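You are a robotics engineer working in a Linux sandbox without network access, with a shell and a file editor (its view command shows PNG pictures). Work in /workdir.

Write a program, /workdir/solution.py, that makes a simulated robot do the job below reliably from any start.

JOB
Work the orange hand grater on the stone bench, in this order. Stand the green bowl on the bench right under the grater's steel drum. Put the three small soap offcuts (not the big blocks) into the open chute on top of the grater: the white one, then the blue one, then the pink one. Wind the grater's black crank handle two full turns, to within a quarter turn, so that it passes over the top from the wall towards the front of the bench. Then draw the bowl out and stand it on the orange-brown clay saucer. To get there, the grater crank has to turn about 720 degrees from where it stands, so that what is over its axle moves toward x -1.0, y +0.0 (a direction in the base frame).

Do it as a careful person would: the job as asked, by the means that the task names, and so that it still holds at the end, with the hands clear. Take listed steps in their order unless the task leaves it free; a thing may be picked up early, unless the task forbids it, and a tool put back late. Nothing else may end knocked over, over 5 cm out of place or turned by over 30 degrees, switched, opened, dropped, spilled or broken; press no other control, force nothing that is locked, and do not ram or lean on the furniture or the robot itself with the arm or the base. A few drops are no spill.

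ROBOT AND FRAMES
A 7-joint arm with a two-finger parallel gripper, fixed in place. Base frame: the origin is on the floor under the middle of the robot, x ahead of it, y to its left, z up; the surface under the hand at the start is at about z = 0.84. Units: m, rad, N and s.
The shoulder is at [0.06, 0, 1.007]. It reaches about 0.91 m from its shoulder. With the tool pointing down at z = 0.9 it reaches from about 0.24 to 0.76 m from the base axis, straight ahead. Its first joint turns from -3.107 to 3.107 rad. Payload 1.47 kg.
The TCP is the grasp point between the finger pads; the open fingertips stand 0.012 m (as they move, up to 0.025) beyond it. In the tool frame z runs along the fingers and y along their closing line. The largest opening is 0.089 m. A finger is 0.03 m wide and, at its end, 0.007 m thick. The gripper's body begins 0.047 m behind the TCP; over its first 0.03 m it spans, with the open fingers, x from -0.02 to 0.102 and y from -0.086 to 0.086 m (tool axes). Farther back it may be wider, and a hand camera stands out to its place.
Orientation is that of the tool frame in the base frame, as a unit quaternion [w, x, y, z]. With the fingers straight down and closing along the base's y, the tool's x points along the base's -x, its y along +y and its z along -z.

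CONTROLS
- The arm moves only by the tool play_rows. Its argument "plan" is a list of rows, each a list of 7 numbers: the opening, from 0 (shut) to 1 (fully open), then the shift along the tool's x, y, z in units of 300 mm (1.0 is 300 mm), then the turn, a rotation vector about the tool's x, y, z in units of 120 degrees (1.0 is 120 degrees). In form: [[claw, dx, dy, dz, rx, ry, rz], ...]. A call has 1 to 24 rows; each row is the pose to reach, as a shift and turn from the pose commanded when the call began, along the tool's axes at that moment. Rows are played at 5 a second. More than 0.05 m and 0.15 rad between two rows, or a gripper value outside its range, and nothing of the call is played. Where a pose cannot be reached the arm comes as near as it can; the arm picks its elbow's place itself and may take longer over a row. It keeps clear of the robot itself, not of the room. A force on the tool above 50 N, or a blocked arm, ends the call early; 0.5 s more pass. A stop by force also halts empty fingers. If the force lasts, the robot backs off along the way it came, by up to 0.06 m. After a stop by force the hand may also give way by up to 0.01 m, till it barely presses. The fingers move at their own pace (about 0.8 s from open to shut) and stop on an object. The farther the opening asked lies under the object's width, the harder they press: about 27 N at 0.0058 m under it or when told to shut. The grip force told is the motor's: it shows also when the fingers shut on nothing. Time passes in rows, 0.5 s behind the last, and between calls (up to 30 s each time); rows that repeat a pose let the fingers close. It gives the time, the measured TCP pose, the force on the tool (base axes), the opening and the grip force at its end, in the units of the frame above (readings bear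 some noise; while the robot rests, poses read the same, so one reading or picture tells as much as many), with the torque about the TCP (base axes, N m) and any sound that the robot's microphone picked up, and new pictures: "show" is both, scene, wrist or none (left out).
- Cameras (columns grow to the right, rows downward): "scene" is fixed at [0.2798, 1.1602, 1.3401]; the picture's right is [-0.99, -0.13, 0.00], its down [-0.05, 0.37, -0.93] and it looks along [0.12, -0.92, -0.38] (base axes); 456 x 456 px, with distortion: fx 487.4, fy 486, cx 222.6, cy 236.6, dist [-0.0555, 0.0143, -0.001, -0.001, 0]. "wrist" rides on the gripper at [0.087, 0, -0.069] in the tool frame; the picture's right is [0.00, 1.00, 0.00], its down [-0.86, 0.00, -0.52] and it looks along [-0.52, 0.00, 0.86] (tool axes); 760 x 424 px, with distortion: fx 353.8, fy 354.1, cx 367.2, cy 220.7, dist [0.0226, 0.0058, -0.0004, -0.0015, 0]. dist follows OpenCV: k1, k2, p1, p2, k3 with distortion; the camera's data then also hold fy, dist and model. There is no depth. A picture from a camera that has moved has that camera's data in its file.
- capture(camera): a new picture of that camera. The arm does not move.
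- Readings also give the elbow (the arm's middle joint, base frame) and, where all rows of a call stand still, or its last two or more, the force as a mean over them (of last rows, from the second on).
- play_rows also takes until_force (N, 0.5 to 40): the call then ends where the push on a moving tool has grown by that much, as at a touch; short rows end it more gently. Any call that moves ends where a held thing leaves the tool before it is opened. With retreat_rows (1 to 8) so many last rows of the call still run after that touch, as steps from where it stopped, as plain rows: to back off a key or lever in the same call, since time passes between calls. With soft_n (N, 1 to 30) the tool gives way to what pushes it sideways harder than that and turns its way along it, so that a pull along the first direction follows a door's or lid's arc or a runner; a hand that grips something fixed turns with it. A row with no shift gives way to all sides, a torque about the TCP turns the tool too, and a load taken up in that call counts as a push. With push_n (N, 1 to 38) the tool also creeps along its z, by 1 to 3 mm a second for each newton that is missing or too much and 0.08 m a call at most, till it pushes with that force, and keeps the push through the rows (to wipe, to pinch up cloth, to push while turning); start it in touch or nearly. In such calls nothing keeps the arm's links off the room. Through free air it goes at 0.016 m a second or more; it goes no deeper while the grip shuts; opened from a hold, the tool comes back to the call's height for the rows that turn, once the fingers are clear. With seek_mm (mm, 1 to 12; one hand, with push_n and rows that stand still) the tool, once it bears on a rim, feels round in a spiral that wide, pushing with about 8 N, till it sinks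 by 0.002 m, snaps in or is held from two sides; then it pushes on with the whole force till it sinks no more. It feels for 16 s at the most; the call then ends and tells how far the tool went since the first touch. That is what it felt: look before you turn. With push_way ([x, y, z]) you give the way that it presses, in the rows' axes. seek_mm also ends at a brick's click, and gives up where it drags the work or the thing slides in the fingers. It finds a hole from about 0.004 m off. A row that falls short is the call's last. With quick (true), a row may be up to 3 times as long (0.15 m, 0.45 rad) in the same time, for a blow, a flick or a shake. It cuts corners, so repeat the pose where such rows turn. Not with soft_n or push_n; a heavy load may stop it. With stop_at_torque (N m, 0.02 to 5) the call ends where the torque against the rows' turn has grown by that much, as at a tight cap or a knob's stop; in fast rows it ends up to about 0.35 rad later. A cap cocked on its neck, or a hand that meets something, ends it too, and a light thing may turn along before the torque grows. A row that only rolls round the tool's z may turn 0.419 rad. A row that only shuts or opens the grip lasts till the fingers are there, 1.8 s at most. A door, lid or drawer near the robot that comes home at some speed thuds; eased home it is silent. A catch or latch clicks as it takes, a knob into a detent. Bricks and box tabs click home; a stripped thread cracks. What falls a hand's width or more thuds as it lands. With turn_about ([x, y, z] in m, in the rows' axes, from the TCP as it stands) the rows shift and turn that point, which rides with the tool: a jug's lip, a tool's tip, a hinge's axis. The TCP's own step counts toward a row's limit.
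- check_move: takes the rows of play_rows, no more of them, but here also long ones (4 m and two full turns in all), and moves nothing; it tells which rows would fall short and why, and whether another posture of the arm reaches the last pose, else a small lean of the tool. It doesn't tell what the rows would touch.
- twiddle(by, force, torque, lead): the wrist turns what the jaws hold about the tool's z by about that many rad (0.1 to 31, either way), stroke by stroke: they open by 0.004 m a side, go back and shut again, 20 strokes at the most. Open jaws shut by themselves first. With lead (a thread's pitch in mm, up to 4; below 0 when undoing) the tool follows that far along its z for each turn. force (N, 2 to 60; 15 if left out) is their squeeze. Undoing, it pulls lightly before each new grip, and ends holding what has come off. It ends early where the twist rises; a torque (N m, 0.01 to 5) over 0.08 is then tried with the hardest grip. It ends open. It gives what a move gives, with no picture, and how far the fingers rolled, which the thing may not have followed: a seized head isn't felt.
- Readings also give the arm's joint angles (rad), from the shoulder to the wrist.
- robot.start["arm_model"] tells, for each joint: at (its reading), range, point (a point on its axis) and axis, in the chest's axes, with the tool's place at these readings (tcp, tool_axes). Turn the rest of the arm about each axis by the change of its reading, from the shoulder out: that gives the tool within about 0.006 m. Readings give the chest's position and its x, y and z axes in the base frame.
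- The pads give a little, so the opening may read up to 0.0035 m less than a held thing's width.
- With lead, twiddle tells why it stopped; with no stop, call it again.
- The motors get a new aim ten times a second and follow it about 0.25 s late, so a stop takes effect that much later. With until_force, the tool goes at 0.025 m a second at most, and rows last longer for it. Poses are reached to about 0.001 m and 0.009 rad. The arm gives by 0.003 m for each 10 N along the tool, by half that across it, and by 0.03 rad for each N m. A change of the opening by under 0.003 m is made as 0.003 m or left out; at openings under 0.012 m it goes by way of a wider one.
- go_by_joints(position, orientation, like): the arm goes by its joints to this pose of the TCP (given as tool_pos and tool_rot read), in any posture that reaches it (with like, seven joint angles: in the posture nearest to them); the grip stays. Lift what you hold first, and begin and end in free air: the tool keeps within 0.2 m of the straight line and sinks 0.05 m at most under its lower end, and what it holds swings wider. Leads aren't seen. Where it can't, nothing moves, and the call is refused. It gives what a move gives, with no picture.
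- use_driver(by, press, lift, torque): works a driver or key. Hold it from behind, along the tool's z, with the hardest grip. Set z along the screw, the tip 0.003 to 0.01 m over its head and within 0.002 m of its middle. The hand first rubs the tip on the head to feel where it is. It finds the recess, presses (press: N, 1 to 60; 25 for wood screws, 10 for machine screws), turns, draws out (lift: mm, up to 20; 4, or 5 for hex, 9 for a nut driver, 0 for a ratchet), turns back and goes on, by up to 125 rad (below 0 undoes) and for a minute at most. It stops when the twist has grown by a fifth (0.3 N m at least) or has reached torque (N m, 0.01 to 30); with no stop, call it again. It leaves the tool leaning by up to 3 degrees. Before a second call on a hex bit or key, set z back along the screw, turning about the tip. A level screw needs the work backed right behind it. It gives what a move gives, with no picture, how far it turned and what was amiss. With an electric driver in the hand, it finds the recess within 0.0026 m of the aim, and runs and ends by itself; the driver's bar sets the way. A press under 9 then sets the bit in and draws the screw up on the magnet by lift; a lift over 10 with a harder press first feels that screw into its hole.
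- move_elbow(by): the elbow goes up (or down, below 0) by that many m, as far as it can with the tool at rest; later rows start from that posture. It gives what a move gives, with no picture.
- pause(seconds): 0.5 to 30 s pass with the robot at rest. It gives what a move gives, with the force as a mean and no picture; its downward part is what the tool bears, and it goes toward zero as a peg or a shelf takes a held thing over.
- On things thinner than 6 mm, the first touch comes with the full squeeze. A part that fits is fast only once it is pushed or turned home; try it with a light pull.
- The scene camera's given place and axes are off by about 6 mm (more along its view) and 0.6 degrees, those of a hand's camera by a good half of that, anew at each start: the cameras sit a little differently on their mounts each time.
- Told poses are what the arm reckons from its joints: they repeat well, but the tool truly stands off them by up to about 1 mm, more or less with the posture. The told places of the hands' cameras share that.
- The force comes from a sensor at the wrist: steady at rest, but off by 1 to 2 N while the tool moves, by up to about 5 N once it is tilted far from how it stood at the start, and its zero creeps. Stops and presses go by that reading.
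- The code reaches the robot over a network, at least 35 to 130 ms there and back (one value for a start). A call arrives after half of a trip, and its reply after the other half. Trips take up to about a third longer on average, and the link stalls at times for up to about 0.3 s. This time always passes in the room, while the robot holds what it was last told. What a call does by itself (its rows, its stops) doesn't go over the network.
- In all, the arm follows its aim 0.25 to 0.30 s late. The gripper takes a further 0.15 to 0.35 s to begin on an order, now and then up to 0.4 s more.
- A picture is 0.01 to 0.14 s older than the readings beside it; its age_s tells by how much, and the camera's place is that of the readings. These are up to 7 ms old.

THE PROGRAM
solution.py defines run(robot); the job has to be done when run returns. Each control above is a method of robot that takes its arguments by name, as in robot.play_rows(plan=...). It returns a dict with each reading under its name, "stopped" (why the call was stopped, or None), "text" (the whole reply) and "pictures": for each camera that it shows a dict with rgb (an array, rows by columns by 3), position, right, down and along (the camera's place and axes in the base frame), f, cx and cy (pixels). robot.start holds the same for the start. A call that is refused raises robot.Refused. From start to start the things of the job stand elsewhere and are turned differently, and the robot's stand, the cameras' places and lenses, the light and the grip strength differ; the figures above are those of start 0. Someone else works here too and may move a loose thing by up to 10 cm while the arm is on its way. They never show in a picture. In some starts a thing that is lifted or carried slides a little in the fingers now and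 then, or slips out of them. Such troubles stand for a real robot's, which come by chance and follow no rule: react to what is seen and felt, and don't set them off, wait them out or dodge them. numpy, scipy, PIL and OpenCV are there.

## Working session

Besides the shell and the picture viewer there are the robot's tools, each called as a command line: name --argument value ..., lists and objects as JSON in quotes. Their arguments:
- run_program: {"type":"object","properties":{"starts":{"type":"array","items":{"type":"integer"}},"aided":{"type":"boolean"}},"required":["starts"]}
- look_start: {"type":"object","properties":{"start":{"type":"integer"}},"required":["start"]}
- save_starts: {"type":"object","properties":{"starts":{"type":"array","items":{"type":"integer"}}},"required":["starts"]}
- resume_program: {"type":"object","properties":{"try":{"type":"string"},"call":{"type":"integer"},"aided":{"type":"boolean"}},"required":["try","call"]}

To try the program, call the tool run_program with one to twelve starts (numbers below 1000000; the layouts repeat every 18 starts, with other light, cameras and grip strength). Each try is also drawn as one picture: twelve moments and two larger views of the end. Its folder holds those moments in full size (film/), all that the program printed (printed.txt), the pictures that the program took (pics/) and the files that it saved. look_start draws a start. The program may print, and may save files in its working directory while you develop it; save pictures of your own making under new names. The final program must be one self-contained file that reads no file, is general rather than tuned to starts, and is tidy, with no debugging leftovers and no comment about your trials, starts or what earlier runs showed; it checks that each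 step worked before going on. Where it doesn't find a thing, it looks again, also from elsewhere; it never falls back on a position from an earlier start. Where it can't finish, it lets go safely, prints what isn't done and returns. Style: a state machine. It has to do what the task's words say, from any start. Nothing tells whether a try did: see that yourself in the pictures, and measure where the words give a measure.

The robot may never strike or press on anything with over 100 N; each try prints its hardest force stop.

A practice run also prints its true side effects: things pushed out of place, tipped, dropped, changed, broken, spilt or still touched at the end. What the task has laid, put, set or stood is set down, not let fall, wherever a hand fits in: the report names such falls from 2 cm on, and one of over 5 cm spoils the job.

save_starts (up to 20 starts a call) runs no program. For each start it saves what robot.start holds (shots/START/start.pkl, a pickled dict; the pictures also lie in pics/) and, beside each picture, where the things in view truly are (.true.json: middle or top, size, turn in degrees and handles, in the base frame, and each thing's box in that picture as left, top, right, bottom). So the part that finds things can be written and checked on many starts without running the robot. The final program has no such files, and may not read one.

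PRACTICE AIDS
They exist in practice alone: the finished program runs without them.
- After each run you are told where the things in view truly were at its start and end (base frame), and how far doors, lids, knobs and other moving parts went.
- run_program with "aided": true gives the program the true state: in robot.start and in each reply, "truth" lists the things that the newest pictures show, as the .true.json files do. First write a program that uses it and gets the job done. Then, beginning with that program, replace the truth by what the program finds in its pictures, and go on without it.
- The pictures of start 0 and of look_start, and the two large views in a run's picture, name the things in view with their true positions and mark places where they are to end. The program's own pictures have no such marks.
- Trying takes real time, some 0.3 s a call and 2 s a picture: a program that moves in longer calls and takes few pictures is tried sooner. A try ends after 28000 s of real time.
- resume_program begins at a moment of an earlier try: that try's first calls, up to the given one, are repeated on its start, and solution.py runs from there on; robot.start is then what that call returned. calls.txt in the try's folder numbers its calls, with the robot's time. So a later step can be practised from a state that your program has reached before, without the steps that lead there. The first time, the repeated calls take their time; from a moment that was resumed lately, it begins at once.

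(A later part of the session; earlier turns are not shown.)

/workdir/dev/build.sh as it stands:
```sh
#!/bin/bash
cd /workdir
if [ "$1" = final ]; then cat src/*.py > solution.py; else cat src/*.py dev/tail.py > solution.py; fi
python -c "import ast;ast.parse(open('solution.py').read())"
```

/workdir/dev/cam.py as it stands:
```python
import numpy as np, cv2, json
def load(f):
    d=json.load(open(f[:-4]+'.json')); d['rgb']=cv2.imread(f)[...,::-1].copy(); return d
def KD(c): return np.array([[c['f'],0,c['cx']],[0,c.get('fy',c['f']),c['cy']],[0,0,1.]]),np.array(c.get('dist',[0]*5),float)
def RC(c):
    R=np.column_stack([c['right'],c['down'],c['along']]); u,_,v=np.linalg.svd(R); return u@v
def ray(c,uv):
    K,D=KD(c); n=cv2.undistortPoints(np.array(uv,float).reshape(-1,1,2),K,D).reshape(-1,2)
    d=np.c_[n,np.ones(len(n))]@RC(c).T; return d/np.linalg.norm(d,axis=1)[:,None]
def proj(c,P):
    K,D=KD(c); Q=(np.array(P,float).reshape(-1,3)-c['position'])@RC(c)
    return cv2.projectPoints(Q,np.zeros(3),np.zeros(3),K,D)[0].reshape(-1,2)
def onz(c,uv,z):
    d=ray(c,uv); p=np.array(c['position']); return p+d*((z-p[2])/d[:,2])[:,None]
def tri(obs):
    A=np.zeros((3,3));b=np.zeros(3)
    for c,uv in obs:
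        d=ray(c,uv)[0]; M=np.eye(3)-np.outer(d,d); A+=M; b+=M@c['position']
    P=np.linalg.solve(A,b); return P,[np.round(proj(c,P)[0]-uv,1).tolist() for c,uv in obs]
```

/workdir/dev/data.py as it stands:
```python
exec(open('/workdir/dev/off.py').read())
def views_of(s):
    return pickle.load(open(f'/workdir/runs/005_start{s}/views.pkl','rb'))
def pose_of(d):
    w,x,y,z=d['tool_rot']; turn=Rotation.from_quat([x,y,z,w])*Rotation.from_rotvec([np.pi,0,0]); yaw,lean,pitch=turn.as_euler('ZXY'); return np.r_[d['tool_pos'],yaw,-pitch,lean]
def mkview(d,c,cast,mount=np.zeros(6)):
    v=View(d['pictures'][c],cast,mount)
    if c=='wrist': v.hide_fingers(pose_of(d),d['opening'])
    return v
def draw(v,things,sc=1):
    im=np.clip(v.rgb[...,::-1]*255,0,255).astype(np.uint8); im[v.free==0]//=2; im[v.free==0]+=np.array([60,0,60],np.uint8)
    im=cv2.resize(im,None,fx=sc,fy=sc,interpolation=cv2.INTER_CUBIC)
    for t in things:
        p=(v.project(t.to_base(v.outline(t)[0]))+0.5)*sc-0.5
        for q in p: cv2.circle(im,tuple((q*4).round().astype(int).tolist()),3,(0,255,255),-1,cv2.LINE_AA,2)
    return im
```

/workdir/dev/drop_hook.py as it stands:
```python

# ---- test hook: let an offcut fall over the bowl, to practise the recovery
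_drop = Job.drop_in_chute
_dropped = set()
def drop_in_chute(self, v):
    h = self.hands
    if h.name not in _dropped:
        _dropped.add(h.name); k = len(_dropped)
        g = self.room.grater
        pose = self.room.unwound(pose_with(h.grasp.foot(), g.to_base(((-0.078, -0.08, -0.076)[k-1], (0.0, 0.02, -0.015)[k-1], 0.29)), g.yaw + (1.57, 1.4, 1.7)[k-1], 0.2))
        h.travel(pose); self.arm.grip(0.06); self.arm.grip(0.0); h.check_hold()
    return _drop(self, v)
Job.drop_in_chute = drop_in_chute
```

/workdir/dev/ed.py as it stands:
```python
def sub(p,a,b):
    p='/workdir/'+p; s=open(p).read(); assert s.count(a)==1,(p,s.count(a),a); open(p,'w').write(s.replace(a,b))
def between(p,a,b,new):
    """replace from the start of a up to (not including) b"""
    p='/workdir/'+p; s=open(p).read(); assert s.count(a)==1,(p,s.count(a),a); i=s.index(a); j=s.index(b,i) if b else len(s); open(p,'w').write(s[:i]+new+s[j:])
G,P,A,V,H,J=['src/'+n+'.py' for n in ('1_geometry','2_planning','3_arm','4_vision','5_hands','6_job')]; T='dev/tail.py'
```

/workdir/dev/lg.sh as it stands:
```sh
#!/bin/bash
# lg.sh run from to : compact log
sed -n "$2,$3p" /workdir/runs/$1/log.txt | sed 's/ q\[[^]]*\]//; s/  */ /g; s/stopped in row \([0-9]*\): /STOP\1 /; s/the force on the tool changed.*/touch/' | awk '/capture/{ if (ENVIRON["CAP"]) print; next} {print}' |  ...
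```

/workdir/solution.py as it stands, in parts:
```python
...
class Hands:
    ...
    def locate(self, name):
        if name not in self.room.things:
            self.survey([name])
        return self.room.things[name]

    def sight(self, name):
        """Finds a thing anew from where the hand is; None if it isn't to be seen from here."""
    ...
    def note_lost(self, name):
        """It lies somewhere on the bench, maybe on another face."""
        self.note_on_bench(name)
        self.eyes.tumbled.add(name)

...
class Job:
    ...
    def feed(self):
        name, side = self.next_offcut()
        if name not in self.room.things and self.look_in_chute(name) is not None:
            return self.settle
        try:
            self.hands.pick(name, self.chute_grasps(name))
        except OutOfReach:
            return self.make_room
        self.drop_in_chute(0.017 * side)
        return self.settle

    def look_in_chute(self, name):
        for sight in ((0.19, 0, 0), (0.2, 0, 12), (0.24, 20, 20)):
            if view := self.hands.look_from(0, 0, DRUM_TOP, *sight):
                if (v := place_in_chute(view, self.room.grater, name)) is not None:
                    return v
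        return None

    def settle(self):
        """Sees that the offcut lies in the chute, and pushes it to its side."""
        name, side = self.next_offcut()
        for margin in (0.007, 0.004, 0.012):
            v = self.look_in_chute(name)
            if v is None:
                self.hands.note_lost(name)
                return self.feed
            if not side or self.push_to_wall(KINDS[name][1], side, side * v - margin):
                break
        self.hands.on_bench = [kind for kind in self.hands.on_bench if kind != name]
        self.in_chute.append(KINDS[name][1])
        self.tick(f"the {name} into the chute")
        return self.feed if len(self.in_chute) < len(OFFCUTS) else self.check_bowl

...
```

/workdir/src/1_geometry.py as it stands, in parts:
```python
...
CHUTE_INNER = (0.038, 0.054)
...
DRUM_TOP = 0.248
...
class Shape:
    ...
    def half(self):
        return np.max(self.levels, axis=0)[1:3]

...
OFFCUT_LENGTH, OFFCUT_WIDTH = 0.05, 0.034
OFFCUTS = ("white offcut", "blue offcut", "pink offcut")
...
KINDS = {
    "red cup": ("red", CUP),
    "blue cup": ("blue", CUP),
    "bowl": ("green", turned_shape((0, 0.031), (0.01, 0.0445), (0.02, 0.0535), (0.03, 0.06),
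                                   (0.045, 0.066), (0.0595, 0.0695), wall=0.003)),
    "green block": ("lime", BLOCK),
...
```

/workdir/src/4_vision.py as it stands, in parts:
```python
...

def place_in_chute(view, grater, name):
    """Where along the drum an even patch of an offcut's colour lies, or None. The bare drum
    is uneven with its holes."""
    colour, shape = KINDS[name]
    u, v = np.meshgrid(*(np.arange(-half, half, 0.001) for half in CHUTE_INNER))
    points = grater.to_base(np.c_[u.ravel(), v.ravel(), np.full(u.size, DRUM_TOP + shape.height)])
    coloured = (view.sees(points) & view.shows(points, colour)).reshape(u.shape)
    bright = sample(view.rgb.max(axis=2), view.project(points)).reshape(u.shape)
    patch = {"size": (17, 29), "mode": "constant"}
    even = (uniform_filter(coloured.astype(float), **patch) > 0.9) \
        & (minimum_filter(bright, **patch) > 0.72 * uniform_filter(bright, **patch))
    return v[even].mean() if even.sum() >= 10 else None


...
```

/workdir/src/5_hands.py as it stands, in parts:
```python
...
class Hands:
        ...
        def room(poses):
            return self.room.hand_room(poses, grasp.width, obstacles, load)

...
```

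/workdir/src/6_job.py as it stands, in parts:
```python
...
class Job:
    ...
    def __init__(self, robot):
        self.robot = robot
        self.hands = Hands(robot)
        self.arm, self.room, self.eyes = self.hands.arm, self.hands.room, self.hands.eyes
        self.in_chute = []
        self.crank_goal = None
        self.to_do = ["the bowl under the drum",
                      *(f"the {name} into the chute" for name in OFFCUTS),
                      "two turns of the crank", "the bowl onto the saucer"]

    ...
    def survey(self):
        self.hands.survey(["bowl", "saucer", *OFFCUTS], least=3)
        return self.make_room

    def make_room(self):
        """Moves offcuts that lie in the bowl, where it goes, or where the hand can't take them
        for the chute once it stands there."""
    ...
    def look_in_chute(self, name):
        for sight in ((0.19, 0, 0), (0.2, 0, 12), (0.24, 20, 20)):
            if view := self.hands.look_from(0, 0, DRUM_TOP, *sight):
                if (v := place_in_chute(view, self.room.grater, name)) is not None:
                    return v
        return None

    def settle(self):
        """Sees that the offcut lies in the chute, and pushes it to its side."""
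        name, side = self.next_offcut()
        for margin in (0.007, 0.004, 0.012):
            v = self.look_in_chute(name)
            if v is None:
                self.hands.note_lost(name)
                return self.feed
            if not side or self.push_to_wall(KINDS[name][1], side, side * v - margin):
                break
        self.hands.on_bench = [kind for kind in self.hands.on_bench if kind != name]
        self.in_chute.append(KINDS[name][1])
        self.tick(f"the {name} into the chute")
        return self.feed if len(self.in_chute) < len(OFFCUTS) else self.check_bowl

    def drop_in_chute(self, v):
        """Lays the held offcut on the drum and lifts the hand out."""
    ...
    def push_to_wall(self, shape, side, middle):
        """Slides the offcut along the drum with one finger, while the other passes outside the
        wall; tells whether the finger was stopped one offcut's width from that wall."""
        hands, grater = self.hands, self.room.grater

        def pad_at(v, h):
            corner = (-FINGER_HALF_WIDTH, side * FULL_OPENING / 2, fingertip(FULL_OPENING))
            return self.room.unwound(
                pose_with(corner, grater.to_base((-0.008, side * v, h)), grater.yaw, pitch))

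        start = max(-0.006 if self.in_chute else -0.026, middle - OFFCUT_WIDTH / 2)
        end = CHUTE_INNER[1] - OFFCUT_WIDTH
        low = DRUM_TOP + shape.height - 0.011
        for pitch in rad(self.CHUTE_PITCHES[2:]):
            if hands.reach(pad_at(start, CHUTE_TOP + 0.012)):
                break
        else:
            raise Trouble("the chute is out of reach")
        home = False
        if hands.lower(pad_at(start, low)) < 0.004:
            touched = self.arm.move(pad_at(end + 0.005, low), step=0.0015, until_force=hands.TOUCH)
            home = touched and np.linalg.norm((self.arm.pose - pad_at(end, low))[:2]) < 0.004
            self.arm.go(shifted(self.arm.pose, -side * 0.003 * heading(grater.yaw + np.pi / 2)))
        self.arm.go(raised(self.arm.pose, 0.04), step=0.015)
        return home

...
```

View /workdir/runs/023_start89/film.png

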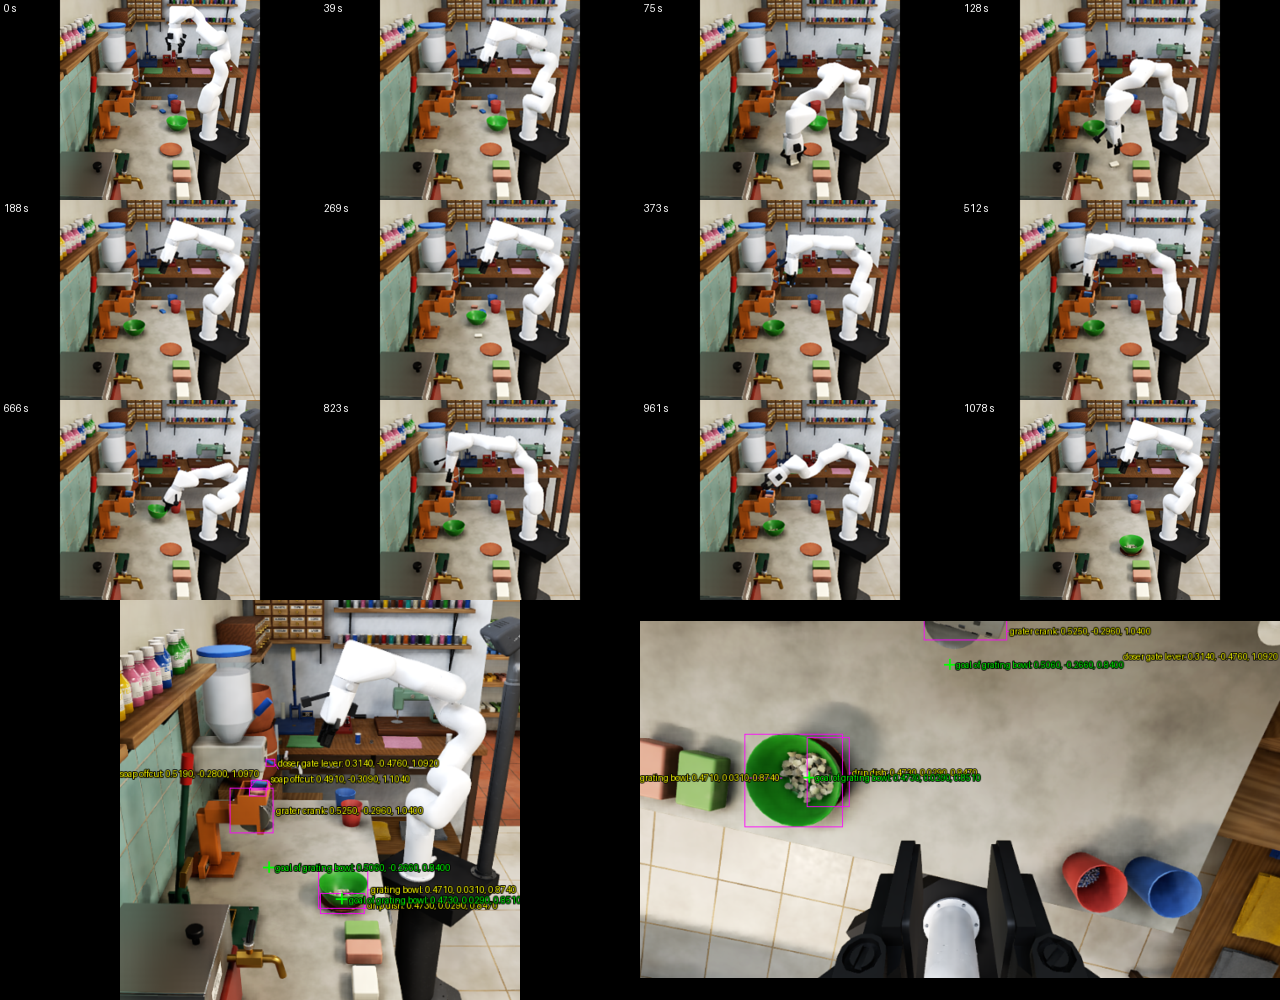

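```bash
cd /workdir && CAP=1 W=230 dev/lg.sh 023_start89 530 620; CAP=1 W=230 dev/lg.sh 023_start89 836 912; cat dev/t_show.py
```

```text
== feed
== pick blue offcut
== rest
#235 t476 n16 [-0.212 -0.047 0.42 14. 20. 0. ] w0.0267 F[-0.9 -0.5 0. ] 
#236 capture wrist bowl[-0.032 0.001 0.03 ]t0 white[0.008 0.037 0.255]t171 blue[-0.17 -0.238 0.017]t90 pink[-0.149 -0.367 0.011]t0 saucer[-0.263 0.185 0.007]t0 crank -0.0
 see bowl [-0.032 -0.001 0. ] yaw 46 s0.78 h0.0595 err 2.6
 see saucer [-0.262 0.181 0. ] yaw 47 s1.00 h0.012 err 4.8
 see pink offcut [-0.148 -0.368 0. ] yaw -7 s1.00 h0.022 err 1.1
 see blue offcut [-0.169 -0.24 0. ] yaw -76 s1.00 h0.034 err 1.8
== choose
 visit [ -0.168 -0.243 0.039 -76. 0. 0. ] open 0.043 door [-0.168 -0.243 0.064] 0.1s
== travel
#237 t483 n15 [ -0.168 -0.244 0.13 -76. 0. -0. ] w0.0267 F[-0.2 -0.4 -0.4] 
#238 t485 n2 [ -0.169 -0.244 0.129 -76. 0. -0. ] w0.0428 F[-0.1 -0.5 -0.3] 
#239 capture wrist bowl[-0.032 0.001 0.03 ]t0 white[0.008 0.037 0.255]t171 blue[-0.17 -0.238 0.017]t90 pink[-0.149 -0.367 0.011]t0 saucer[-0.263 0.185 0.007]t0 crank -0.0
 see blue offcut [-0.171 -0.239 0. ] yaw -77 s1.00 h0.034 err 1.3
#240 t487 n2 [ -0.17 -0.243 0.083 -77. -0. -0. ] w0.0428 F[-0.1 -0.7 -0.4] 
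#241 t490 n11 [ -0.17 -0.243 0.039 -77. -0. 0. ] w0.0428 F[-0.1 -0.4 -0.4] 6.0 
#242 t491 n2 [ -0.17 -0.243 0.039 -77. -0. 0. ] w0.0187 F[-0.2 -0.4 -0.5] 
#243 t493 n3 [ -0.17 -0.242 0.064 -77. 0. -0. ] w0.0187 F[-0.2 -0.7 -0.7] 
== drop_in_chute -0.017
== travel
#244 t498 n24 [ -0.043 -0.157 0.341 -19. 8. 0. ] w0.0187 F[-0.5 -0.3 -0.2] 
#245 t500 n5 [-0.003 -0.13 0.341 -0. 10. -0. ] w0.0187 F[-0.7 -0.5 -0.3] 
#246 t501 n6 [-0.003 -0.018 0.341 -0. 10. -0. ] w0.0187 F[-0.8 -0.6 -0.2] 
#247 t502 n2 [-0.003 -0.017 0.335 -0. 10. 0. ] w0.0187 F[-0.5 -0.6 -0.4] 3.0 
#248 t508 n24 [-0.002 -0.017 0.288 -0. 10. 0. ] w0.0187 F[-0.7 -0.5 -0.3] 3.0 
#249 t509 n2 [-0.003 -0.017 0.287 -0. 10. 0. ] w0.0187 F[-0.9 0. 0.4] 3.0 STOP2 touch
#250 t510 n2 [-0.003 -0.017 0.287 -0. 10. 0. ] w0.0248 F[-0.8 -0.4 0.1] 
#251 t512 n6 [-0.003 -0.016 0.346 0. 10. 0. ] w0.0248 F[-0.8 -0.3 -0.1] 
== settle
== look_in_chute blue offcut
#252 t513 n3 [-0.038 0. 0.334 0. 31. -0. ] w0.0248 F[-1.7 -0.2 0.8] 
#253 t515 n2 [-0.038 -0. 0.334 -0. 31. 0. ] w0.0887 F[-1.8 -0.3 0.7] 
#254 capture wrist bowl[-0.032 0.001 0.03 ]t0 white[0.008 0.037 0.255]t171 blue[-0.004 -0.016 0.265]t90 pink[-0.149 -0.367 0.011]t0 saucer[-0.263 0.185 0.007]t0 crank -0.0
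 v -0.016999999999999967
== push_to_wall -1 0.009999999999999967
#255 t517 n2 [ 0.002 -0.039 0.303 -0. 20. 0. ] w0.0887 F[-1.4 -0.4 0.1] 
#256 t520 n16 [ 0.002 -0.038 0.273 -0. 20. -0. ] w0.0887 F[-1.3 -0.4 0.3] 3.0 
#257 t525 n22 [ 0.002 -0.07 0.272 -0. 20. -0. ] w0.0887 F[-1.4 -0.4 0.3] 3.0 
#258 t526 n1 [ 0.002 -0.066 0.272 -0. 20. -0. ] w0.0887 F[-1.4 -0.2 0.4] 
#259 t527 n3 [ 0.002 -0.067 0.312 -0. 20. -0. ] w0.0887 F[-1.2 -0.5 0.3] 
 v None
== look_in_chute blue offcut
#260 t529 n3 [-0.039 0.001 0.334 -0. 31. 0. ] w0.0887 F[-1.8 -0.4 0.5] 
#261 capture wrist bowl[-0.032 0.001 0.03 ]t0 white[0.009 0.038 0.255]t171 blue[-0.009 -0.034 0.264]t90 pink[-0.149 -0.367 0.011]t0 saucer[-0.263 0.185 0.007]t0 crank -0.0
#262 t530 n2 [-0.058 -0. 0.333 0. 43. -0. ] w0.0887 F[-2.1 -0.4 1.1] 
#263 capture wrist bowl[-0.032 0.001 0.03 ]t0 white[0.009 0.038 0.255]t171 blue[-0.009 -0.034 0.264]t90 pink[-0.149 -0.367 0.011]t0 saucer[-0.263 0.185 0.007]t0 crank -0.0
#264 t532 n4 [-0.077 -0.029 0.362 20. 51. 0. ] w0.0887 F[-2.6 -0.3 0.9] 
#265 capture wrist bowl[-0.032 0.001 0.03 ]t0 white[0.009 0.038 0.255]t171 blue[-0.009 -0.034 0.264]t90 pink[-0.149 -0.367 0.011]t0 saucer[-0.263 0.185 0.007]t0 crank -0.0
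 v None
== feed
== look_in_chute blue offcut
#266 t533 n6 [-0.039 0. 0.334 -0. 31. 0. ] w0.0887 F[-1.9 -0.2 0.7] 
#267 capture wrist bowl[-0.032 0.001 0.03 ]t0 white[0.009 0.038 0.255]t171 blue[-0.009 -0.034 0.264]t90 pink[-0.149 -0.367 0.011]t0 saucer[-0.263 0.185 0.007]t0 crank -0.0
 v -0.03599999999999998
== settle
== look_in_chute blue offcut
#268 t534 n1 [-0.038 -0. 0.334 0. 31. 0. ] w0.0887 F[-1.8 -0.2 0.6] 
#269 capture wrist bowl[-0.032 0.001 0.03 ]t0 white[0.009 0.038 0.255]t171 blue[-0.009 -0.034 0.264]t90 pink[-0.149 -0.367 0.011]t0 saucer[-0.263 0.185 0.007]t0 crank -0.0
 v -0.03599999999999998
== push_to_wall -1 0.028999999999999984
#270 t536 n2 [ 0.002 -0.055 0.304 -0. 20. -0. ] w0.0887 F[-1.2 -0.4 0.2] 
#271 t540 n16 [ 0.001 -0.057 0.272 0. 20. 0. ] w0.0887 F[-1.4 -0.3 0.6] 3.0 
#272 t542 n9 [ 0.002 -0.069 0.273 0. 20. 0. ] w0.0887 F[-1.2 -0.4 0.3] 3.0 
#273 t544 n1 [ 0.003 -0.067 0.273 0. 20. 0. ] w0.0887 F[-1.3 -0.3 0.3] 
#274 t545 n3 [ 0.003 -0.067 0.311 0. 20. 0. ] w0.0887 F[-1.4 -0.4 0.2] 
 v None
== look_in_chute blue offcut
#275 t546 n3 [-0.039 0. 0.335 -0. 31. -0. ] w0.0887 F[-1.8 -0.1 0.4] 
#276 capture wrist bowl[-0.032 0.001 0.03 ]t0 white[0.009 0.038 0.255]t171 blue[-0.009 -0.034 0.264]t90 pink[-0.149 -0.367 0.011]t0 saucer[-0.263 0.185 0.007]t0 crank -0.0
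 v -0.03599999999999998
== push_to_wall -1 0.03199999999999999
#277 t548 n2 [ 0.002 -0.06 0.303 0. 20. 0. ] w0.0887 F[-1.2 -0.4 0.2] 
#278 t552 n16 [ 0.002 -0.059 0.272 0. 20. 0. ] w0.0887 F[-1.1 -0.2 0.5] 3.0 
#279 t554 n7 [ 0.002 -0.07 0.273 0. 20. 0. ] w0.0887 F[-1.1 -0.4 0.3] 3.0 
#280 t554 n1 [ 0.002 -0.066 0.273 0. 20. -0. ] w0.0887 F[-1.2 -0.3 0.3] 
#281 t556 n3 [ 0.002 -0.066 0.312 0. 20. 0. ] w0.0887 F[-1.2 -0.2 0.1] 
 v None
== look_in_chute blue offcut
#282 t557 n3 [-0.039 0. 0.334 -0. 31. -0. ] w0.0887 F[-1.7 0. 0.2] 
#283 capture wrist bowl[-0.032 0.001 0.03 ]t0 white[0.009 0.038 0.255]t171 blue[-0.009 -0.034 0.264]t90 pink[-0.149 -0.367 0.011]t0 saucer[-0.263 0.185 0.007]t0 crank -0.0
 v -0.03599999999999998
== push_to_wall -1 0.023999999999999983
#284 t558 n2 [ 0.002 -0.052 0.304 -0. 20. -0. ] w0.0887 F[-1. -0.5 -0.1] 
#285 t562 n16 [ 0.002 -0.051 0.273 -0. 20. 0. ] w0.0887 F[-1.3 -0.3 0.3] 3.0 
#286 t565 n13 [ 0.003 -0.069 0.272 0. 20. -0. ] w0.0887 F[-1. -0.3 0.2] 3.0 
#287 t566 n1 [ 0.002 -0.066 0.272 -0. 20. -0. ] w0.0887 F[-1.3 -0.5 0.3] 
#288 t567 n3 [ 0.002 -0.066 0.312 -0. 20. -0. ] w0.0887 F[-1.2 -0.3 -0.1] 
 v None
== feed
#390 t760 n12 [-0.186 0.04 0.03 4. -0. -0. ] w0.0580 F[-0.6 -0.2 -0.1] 6.0 
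#391 t762 n2 [-0.186 0.04 0.031 4. 0. -0. ] w0.0340 F[-0.7 -0.2 -0.5] 
#392 t763 n3 [-0.185 0.04 0.057 4. 0. 0. ] w0.0340 F[-0.4 -0.3 -0.8] 
== drop_in_chute 0.0
== travel
#393 t768 n22 [-0.001 0.132 0.331 0. 10. -0. ] w0.0340 F[-0.8 -0.2 -0.5] 
#394 t770 n7 [-0.001 -0. 0.333 0. 10. -0. ] w0.0340 F[-0.9 -0.4 -0.5] 
#395 t771 n2 [-0.001 0. 0.326 0. 10. 0. ] w0.0340 F[-0.9 -0.2 -0.3] 3.0 
#396 t775 n16 [-0.001 0. 0.299 0. 10. 0. ] w0.0340 F[-0.9 -0.1 0.4] 3.0 STOP16 touch
#397 t776 n1 [-0.002 -0. 0.327 0. 10. -0. ] w0.0340 F[-1. -0.2 -0.2] 
#398 t777 n1 [-0.001 0.003 0.326 0. 10. -0. ] w0.0340 F[-1.1 -0.1 -0.5] 3.0 
#399 t780 n16 [-0.001 0.003 0.299 -0. 10. 0. ] w0.0340 F[-1.4 -0.2 0.4] 3.0 STOP16 touch
#400 t782 n1 [-0.001 0.003 0.326 0. 10. 0. ] w0.0340 F[-1.1 -0.3 -0.1] 
#401 t784 n2 [-0.003 -0.003 0.328 0. 10. -0. ] w0.0340 F[-1. -0.4 -0.3] 3.0 
#402 t788 n17 [-0.001 -0.003 0.299 0. 10. 0. ] w0.0340 F[-1.1 -0.4 0.6] 3.0 STOP17 touch
#403 t789 n1 [-0.002 -0.003 0.324 0. 9. -0. ] w0.0340 F[-0.8 -0.4 -1.1] 
#404 t789 n1 [-0.002 -0. 0.334 0. 10. 0. ] w0.0340 F[-0.9 -0.3 -0.3] 
!! drop_in_chute Trouble("the pink offcut doesn't go into the chute")
!! feed Trouble("the pink offcut doesn't go into the chute")
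== get_clear
#405 t790 n2 [-0.002 -0. 0.335 0. 10. 0. ] w0.0340 F[-1. -0.4 -0.2] 
#406 t792 n4 [-0.001 -0. 0.346 0. 10. 0. ] w0.0340 F[-1.1 -0.3 -0.5] 3.0 
== put_aside
== choose
 visit [-0.166 -0.24 0.03 0. 0. 0. ] open 0.058 door [-0.166 -0.24 0.055] 0.1s
== travel
#407 t797 n24 [-0.166 -0.239 0.08 -0. 0. -0. ] w0.0340 F[-0.4 -0.5 -0.6] 
#408 t798 n1 [-0.166 -0.241 0.055 -0. -0. -0. ] w0.0340 F[-0.4 -0.6 -0.5] 
== set_down
#409 t799 n2 [-0.166 -0.239 0.045 -0. 0. -0. ] w0.0340 F[-0.6 -0.6 -0.8] 6.0 
#410 t801 n14 [-0.166 -0.239 0.034 -0. 0. -0. ] w0.0340 F[-0.5 -0.5 0.1] 3.0 STOP8 touch
#411 t803 n2 [-0.166 -0.239 0.034 -0. 0. -0. ] w0.0580 F[-0.5 -0.6 -0.3] 
#412 t804 n3 [-0.166 -0.24 0.064 -0. 0. -0. ] w0.0580 F[-0.5 -0.4 -0.4] 
#413 t805 n2 [-0.166 -0.24 0.12 -0. -0. 0. ] w0.0580 F[-0.3 -0.3 -0.8] 
== feed
== pick pink offcut
== rest
#414 t807 n9 [-0.212 -0.046 0.42 14. 20. -0. ] w0.0580 F[-1.3 -0.1 0.3] 
#415 capture wrist bowl[-0.032 0.001 0.03 ]t0 white[0.011 0.037 0.254]t171 blue[-0.01 -0.036 0.264]t90 pink[-0.169 -0.239 0.011]t180 saucer[-0.263 0.185 0.007]t0 crank -0.0
 see bowl [-0.032 -0.001 0. ] yaw 46 s0.78 h0.0595 err 1.9
 see saucer [-0.261 0.181 0. ] yaw 45 s1.00 h0.012 err 4.7
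 see pink offcut [-0.169 -0.24 0. ] yaw -0 s1.00 h0.022 err 1.1
== choose
 visit [-0.165 -0.24 0.03 -0. 0. 0. ] open 0.058 door [-0.165 -0.24 0.055] 0.1s
== travel
#416 t812 n9 [-0.165 -0.24 0.12 -0. 0. 0. ] w0.0580 F[-0.4 -0.4 -0.4] 
#417 capture wrist bowl[-0.032 0.001 0.03 ]t0 white[0.011 0.037 0.254]t171 blue[-0.01 -0.036 0.264]t90 pink[-0.169 -0.239 0.011]t180 saucer[-0.263 0.185 0.007]t0 crank -0.0
 see pink offcut [-0.17 -0.241 0. ] yaw -0 s0.99 h0.022 err 2.0
#418 t814 n2 [-0.166 -0.24 0.075 -1. -0. -0. ] w0.0580 F[-0.6 -0.5 -0.3] 
#419 t817 n12 [-0.166 -0.24 0.031 -1. 0. 0. ] w0.0580 F[-0.3 -0.4 -0.4] 6.0 
#420 t818 n2 [-0.166 -0.24 0.031 -0. 0. 0. ] w0.0340 F[-0.4 -0.4 -0.3] 
#421 t820 n3 [-0.166 -0.241 0.056 -0. 0. -0. ] w0.0340 F[-0.5 -0.6 -1.1] 
== drop_in_chute 0.0
== travel
#422 t823 n14 [-0.001 -0.13 0.333 0. 10. 0. ] w0.0340 F[-0.9 -0.4 -0.6] 
#423 t825 n7 [-0.001 0. 0.333 -0. 10. 0. ] w0.0340 F[-1. -0.6 -0.4] 
#424 t826 n2 [-0.001 -0. 0.326 0. 10. 0. ] w0.0340 F[-0.9 -0.6 -0.4] 3.0 
#425 t830 n16 [-0.001 -0. 0.299 -0. 10. -0. ] w0.0340 F[-0.9 -0.4 0.7] 3.0 STOP16 touch
#426 t831 n1 [-0.002 -0. 0.327 -0. 10. 0. ] w0.0340 F[-1. -0.6 -0.2] 
#427 t832 n1 [-0.002 0.004 0.326 0. 10. 0. ] w0.0340 F[-1.2 -0.6 -0.5] 3.0 
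#428 t836 n16 [-0.001 0.003 0.297 -0. 10. 0. ] w0.0340 F[-1.1 -0.4 0. ] 3.0 STOP16 touch
#429 t837 n2 [-0.001 0.003 0.297 -0. 10. 0. ] w0.0400 F[-1. -0.6 0. ] 
#430 t838 n5 [-0.001 0.003 0.337 -0. 10. 0. ] w0.0400 F[-1.1 -0.3 -0.4] 
== settle
== look_in_chute pink offcut
#431 t840 n3 [-0.039 0. 0.334 -0. 32. -0. ] w0.0400 F[-2.3 -0.3 0.7] 
#432 t842 n2 [-0.038 0. 0.335 -0. 32. -0. ] w0.0887 F[-2.5 -0.3 0.6] 
#433 capture wrist bowl[-0.032 0.001 0.03 ]t0 white[0.011 0.037 0.254]t171 blue[-0.01 -0.041 0.264]t89 pink[0.002 0.004 0.266]t146 saucer[-0.263 0.185 0.007]t0 crank -0.1
 v 0.003965957446808563
== check_bowl
== rest
#434 t844 n6 [-0.213 -0.047 0.421 14. 20. 0. ] w0.0887 F[-1.6 -0.2 0.1] 
#435 t846 n8 [-0.208 -0.001 0.294 -0. 58. -0. ] w0.0887 F[-3.4 0. 1.4] 
#436 capture wrist bowl[-0.032 0.001 0.03 ]t0 white[0.011 0.037 0.254]t171 blue[-0.01 -0.041 0.264]t89 pink[0.002 0.004 0.266]t146 saucer[-0.263 0.185 0.007]t0 crank -0.1
== bowl_is_placed 0.012
#437 capture wrist bowl[-0.032 0.001 0.03 ]t0 white[0.011 0.037 0.254]t171 blue[-0.01 -0.041 0.264]t89 pink[0.002 0.004 0.266]t146 saucer[-0.263 0.185 0.007]t0 crank -0.1
 see bowl [-0.031 -0.001 0. ] yaw 46 s0.93 h0.0595 err 2.0
exec(open('/workdir/dev/runlib.py').read())
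from PIL import Image
ims=[]
for a in sys.argv[1:]:
    rd,ns=a.split(':')
    recs={r[0]:r for r in run_views('runs/'+rd)}
    for n in ns.split(','): ims.append(np.array(Image.open(recs[int(n)][1]).convert('RGB')))
if len(ims)%2: ims.append(ims[0]*0)
Image.fromarray(np.vstack([np.hstack(ims[i:i+2]) for i in range(0,len(ims),2)])).save('/tmp/show.png')
```

```bash
cd /workdir && cat > /tmp/e.py <<'EOF'
exec(open('/workdir/dev/ed.py').read())
sub(V,'''def place_in_chute(view, grater, name):
    """Where along the drum an even patch of an offcut's colour lies, or None. The bare drum
    is uneven with its holes."""
    colour, shape = KINDS[name]
''','''def place_in_chute(view, grater, colour, shape):
    """Where along the drum an even patch of an offcut's colour lies, or None. The bare drum
    is uneven with its holes."""
''')
sub(V,'''    patch = {"size": (17, 29), "mode": "constant"}
''','''    patch = {"size": (round(1000 * shape.half[1]), round(1160 * shape.half[0])), "mode": "constant"}
''')
sub(J,'''        self.in_chute = []
''','''        self.in_chute = []
        self.fed_as = {name: KINDS[name][1] for name in OFFCUTS}
''')
sub(J,'''            return self.make_room
        self.drop_in_chute(0.017 * side)
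''','''            return self.make_room
        self.fed_as[name] = self.hands.shape
        self.drop_in_chute(0.017 * side)
''')
sub(J,'''                if (v := place_in_chute(view, self.room.grater, name)) is not None:
                    return v
''','''                v = place_in_chute(view, self.room.grater, KINDS[name][0], self.fed_as[name])
                if v is not None:
                    return v
''')
sub(J,'''self.push_to_wall(KINDS[name][1], side, side * v - margin)''','''self.push_to_wall(self.fed_as[name], side, side * v - margin)''')
sub(J,'''        start = max(-0.006 if self.in_chute else -0.026, middle - OFFCUT_WIDTH / 2)
        end = CHUTE_INNER[1] - OFFCUT_WIDTH
        low = DRUM_TOP + shape.height - 0.011
''','''        start = max(-0.006 if self.in_chute else -0.026, middle - shape.half[1])
        end = CHUTE_INNER[1] - 2 * shape.half[1]
        low = DRUM_TOP + min(shape.height - 0.011, 0.011)
''')
sub(J,'''            home = touched and np.linalg.norm''','''            home = bool(touched) and np.linalg.norm''')
EOF
python /tmp/e.py && awk 'length>100 {print FILENAME": "FNR": "length}' src/*.py; grep -n "home = " src/6_job.py; python - <<'EOF'
exec(open('/workdir/dev/runlib.py').read())
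print(KINDS['blue offcut'][1].half)
EOF
cat dev/runlib.py
```

```text
240:        home = False
243:            home = bool(touched) and np.linalg.norm((self.arm.pose - pad_at(end, low))[:2]) < 0.004
[0.025 0.017]
exec(open('/workdir/dev/data.py').read())
import re,json,os
from cam import load
def run_views(rd):
    """[(n, png, view, truth list)] for the wrist captures of a run"""
    pngs=sorted(glob.glob(f'{rd}/pics/*_wrist.png'),key=lambda f:int(os.path.basename(f).split('_')[0]))
    cast=colour_cast(load(pngs[0])['rgb']); w=0.089; k=0; out=[]; mount=np.zeros(6); state=''
    for line in open(f'{rd}/log.txt'):
        m=re.search(r' w(0\.\d+) F',line)
        if m: w=float(m.group(1))
        if line.startswith('   mount'): mount=np.array(line.split()[1:],float)
        if line.startswith('== '): state=line.split()[1] if line.split()[1] in ('find_grater','inspect_grater','survey','make_room','place_bowl','feed','wind','serve','check_saucer','check_grater') else state
        if 'capture wrist' in line:
            k+=1
            if k>=len(pngs): break
            out.append((int(line.split()[0][1:]),pngs[k],w,mount,cast,state,line))
    return out
def view_of(rec):
    n,f,w,mount,cast,state,line=rec
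    c=load(f); v=View(c,cast,mount)
    C=v.told_axes; y=C[:,0]; z=np.cos(CAMERA_TILT)*C[:,2]-np.sin(CAMERA_TILT)*C[:,1]; T=np.column_stack([np.cross(y,z),y,z])
    turn=Rotation.from_matrix(T)*Rotation.from_rotvec([np.pi,0,0]); yaw,lean,pitch=turn.as_euler('ZXY')
    v.pose=np.r_[v.told_place-T@CAMERA_PLACE,yaw,-pitch,lean]
    v.hide_fingers(v.pose,w); return v
```

```bash
cd /workdir && cat src/*.py dev/tail.py dev/drop_hook.py > solution.py && python -c "import ast;ast.parse(open('solution.py').read())"
```

```text
(no output)
```

run_program --starts '[89]' --aided true

```text
start 89: the program ran to its end; ended at 1043 s after 519 calls; force stops 0; side effects: scrap1 was dropped, not set down; scrap2 was dropped, not set down; scrap3 was dropped, not set down; picture: runs/024_start89/film.png
truly, at the start (base frame, m): grating bowl middle [0.264, -0.115, 0.87], turned -41.0 degrees; grater bowl spot top [0.506, -0.266, 0.84], turned 45.0 degrees; soap offcut middle [0.711, -0.168, 0.848], turned 114.0 degrees; grater chute top [0.527, -0.287, 1.089], turned 45.0 degrees; soap offcut middle [0.167, -0.347, 0.849], turned -103.0 degrees; soap offcut middle [0.161, -0.441, 0.851], turned -51.0 degrees; grater crank middle [0.525, -0.296, 1.04], turned to -0.0 degrees (shut 0.0, open 360.0); drip dish middle [0.473, 0.029, 0.847], turned 29.0 degrees; doser gate lever middle [0.314, -0.476, 1.092], turned to -0.0 degrees (shut 0.0, open 60.0); doser lever middle [0.29, -0.618, 1.203], turned to -0.0 degrees (shut 0.0, open 46.0); powder pot middle [0.089, -0.287, 0.88], turned 45.0 degrees; powder cup middle [0.025, -0.379, 0.88], turned 45.0 degrees
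truly, at the end (base frame, m): grating bowl middle [0.468, 0.031, 0.874], turned 15.0 degrees; grater bowl spot top [0.506, -0.266, 0.84], turned 45.0 degrees; soap offcut middle [0.495, -0.304, 1.096], turned -45.0 degrees; soap offcut middle [0.52, -0.28, 1.097], turned -45.0 degrees; grater crank middle [0.525, -0.296, 1.04], turned to 719.8 degrees (shut 0.0, open 360.0); drip dish middle [0.473, 0.029, 0.847], turned 29.0 degrees; doser gate lever middle [0.314, -0.476, 1.092], turned to -0.0 degrees (shut 0.0, open 60.0)
truly, parts that move: grater crank turns from 0 (shut) to 360 (open) degrees: -0 at the start, -0 to 719.8 on the way, 719.8 at the end; doser gate lever turns from 0 (shut) to 60 (open) degrees: -0 at the start, -0 to -0 on the way, -0 at the end; doser lever turns from 0 (shut) to 46 (open) degrees: -0 at the start, -0 to -0 on the way, -0 at the end; soap press lever turns from 0 (shut) to 82 (open) degrees: -0 at the start, -0 to -0 on the way, -0 at the end; melter valve turns from 0 (shut) to 90 (open) degrees: 0 at the start, 0 to 0 on the way, 0 at the end; right soap bench drawer slides from 0 (shut) to 321 (open) mm: 0 at the start, 0 to 0 on the way, 0 at the end; clay filter tap turns from 0 (shut) to 90 (open) degrees: 0 at the start, 0 to 0 on the way, 0 at the end
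feed: the white offcut slipped out of the fingers
make_room: the hand doesn't fit round the white offcut
feed: the blue offcut slipped out of the fingers
make_room: the hand doesn't fit round the blue offcut
feed: the pink offcut slipped out of the fingers
make_room: the hand doesn't fit round the pink offcut
The job is done.
```

```bash
cd /workdir && grep -n "== drop_in_chute\|== push_to_wall\|^   v " runs/024_start89/log.txt | cut -c1-120 | tr '\n' ';'; echo; grep -o "blue\[[^]]*\]t[0-9]*" runs/024_start89/log.txt | uniq | tr '\n' ' '; echo; ls runs; ls runs/024_start89 | head -20
```

```text
178:   v None;374:== drop_in_chute 0.017;387:   v 0.016041176470588298;388:== push_to_wall 1 0.009041176470588299;394:   v True;435:   v None;626:== drop_in_chute -0.017;641:   v -0.015642857142857104;642:== push_to_wall -1 0.008642857142857105;648:   v True;687:   v None;863:== drop_in_chute 0.0;876:   v 0.0009795918367347435;
blue[ 0.167 -0.347  0.849]t0 blue[-0.21  -0.295  0.009]t0 blue[-0.212 -0.296  0.009]t0 blue[-0.022 -0.024  0.013]t180 blue[-0.163 -0.188  0.013]t180 blue[-0.003 -0.016  0.257]t171 blue[-0.008 -0.034  0.256]t171 blue[-0.012 -0.033  0.256]t171 
002_start1
003_start0
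004_start0
005_start18
005_start19
005_start20
005_start21
005_start22
005_start23
005_start24
005_start25
005_start26
006_start0
007_start0
008_start0
009_start0
010_start0
010_start1
010_start2
010_start3
011_start21
011_start3
012_start21
012_start3
013_start11
013_start2
013_start3
013_start4
013_start5
013_start9
014_start5
015_start5
016_start5
017_start5
018_start44
018_start45
018_start48
018_start49
018_start51
018_start53
019_start37
019_start42
019_start43
019_start46
019_start51
019_start53
020_start50
020_start52
020_start58
020_start61
020_start69
020_start71
021_start50
021_start89
022_start50
022_start89
023_start50
023_start89
024_start89
calls.txt
film
film.png
log.txt
pics
printed.txt
solution.py
```

```bash
cd /workdir && dev/build.sh final && python - <<'EOF'
import ast,re,collections
s=open('solution.py').read(); t=ast.parse(s)
names=collections.Counter(re.findall(r'[A-Za-z_]\w*',s))
defs=set()
for n in ast.walk(t):
    if isinstance(n,(ast.FunctionDef,ast.ClassDef)): defs.add(n.name)
    if isinstance(n,ast.Name) and isinstance(n.ctx,ast.Store): defs.add(n.id)
    if isinstance(n,ast.Attribute) and isinstance(n.ctx,ast.Store): defs.add(n.attr)
    if isinstance(n,ast.alias): defs.add(n.asname or n.name)
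    if isinstance(n,ast.arg): defs.add(n.arg)
print('used once:',[d for d in defs if names[d]<2])
for f in ast.walk(t):
    if isinstance(f,ast.FunctionDef):
        st={n.id for n in ast.walk(f) if isinstance(n,ast.Name) and isinstance(n.ctx,ast.Store)}|{a.arg for a in f.args.args}
        ld={n.id for n in ast.walk(f) if isinstance(n,ast.Name) and isinstance(n.ctx,ast.Load)}
        if st-ld-{'_','self'}: print(f.name, st-ld)
print('long lines',[i for i,l in enumerate(s.split('\n'),1) if len(l)>100])
print(len(s.split('\n')),'lines')
EOF
grep -n -i "truth\|open(\|log\b\|debug\|start [0-9]\|trial\|earlier run\|hook\|print(" solution.py; python -m pyflakes solution.py 2>&1 | head
```

```text
used once: []
long lines []
1713 lines
664:                feature = np.log(self.rgb.min(axis=2) + 0.05) / 0.3
666:                feature = -np.log(self.rgb.max(axis=2) + 0.1)
1372:                print(f"{state.__name__}: {trouble}")
1374:        print("Not done: " + "; ".join(self.to_do) if self.to_do else "The job is done.")
python3.13: No module named pyflakes
```

```bash
cd /workdir && cat > /tmp/e.py <<'EOF'
exec(open('/workdir/dev/ed.py').read())
sub(J,'''        if name not in self.room.things and self.look_in_chute(name) is not None:
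            return self.settle
''','''        if name not in self.room.things:
            if self.look_in_chute(name) is not None:
                return self.settle
            self.hands.note_lost(name)
''')
sub(J,'''            if v is None:
                self.hands.note_lost(name)
                return self.feed
''','''            if v is None:
                return self.feed
''')
EOF
python /tmp/e.py && dev/build.sh final && sed -n '/    def feed/,/    def drop_in_chute/p' solution.py && md5sum solution.py
```

```text
    def feed(self):
        name, side = self.next_offcut()
        if name not in self.room.things:
            if self.look_in_chute(name) is not None:
                return self.settle
            self.hands.note_lost(name)
        try:
            self.hands.pick(name, self.chute_grasps(name))
        except OutOfReach:
            return self.make_room
        self.fed_as[name] = self.hands.shape
        self.drop_in_chute(0.017 * side)
        return self.settle

    def look_in_chute(self, name):
        for sight in ((0.19, 0, 0), (0.2, 0, 12), (0.24, 20, 20)):
            if view := self.hands.look_from(0, 0, DRUM_TOP, *sight):
                v = place_in_chute(view, self.room.grater, KINDS[name][0], self.fed_as[name])
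                if v is not None:
                    return v
        return None

    def settle(self):
        """Sees that the offcut lies in the chute, and pushes it to its side."""
        name, side = self.next_offcut()
        for margin in (0.007, 0.004, 0.012):
            v = self.look_in_chute(name)
            if v is None:
                return self.feed
            if not side or self.push_to_wall(self.fed_as[name], side, side * v - margin):
                break
        self.hands.on_bench = [kind for kind in self.hands.on_bench if kind != name]
        self.in_chute.append(KINDS[name][1])
        self.tick(f"the {name} into the chute")
        return self.feed if len(self.in_chute) < len(OFFCUTS) else self.check_bowl

    def drop_in_chute(self, v):
67788e3272bbc526a8e4e4d8237c699e  solution.py
```

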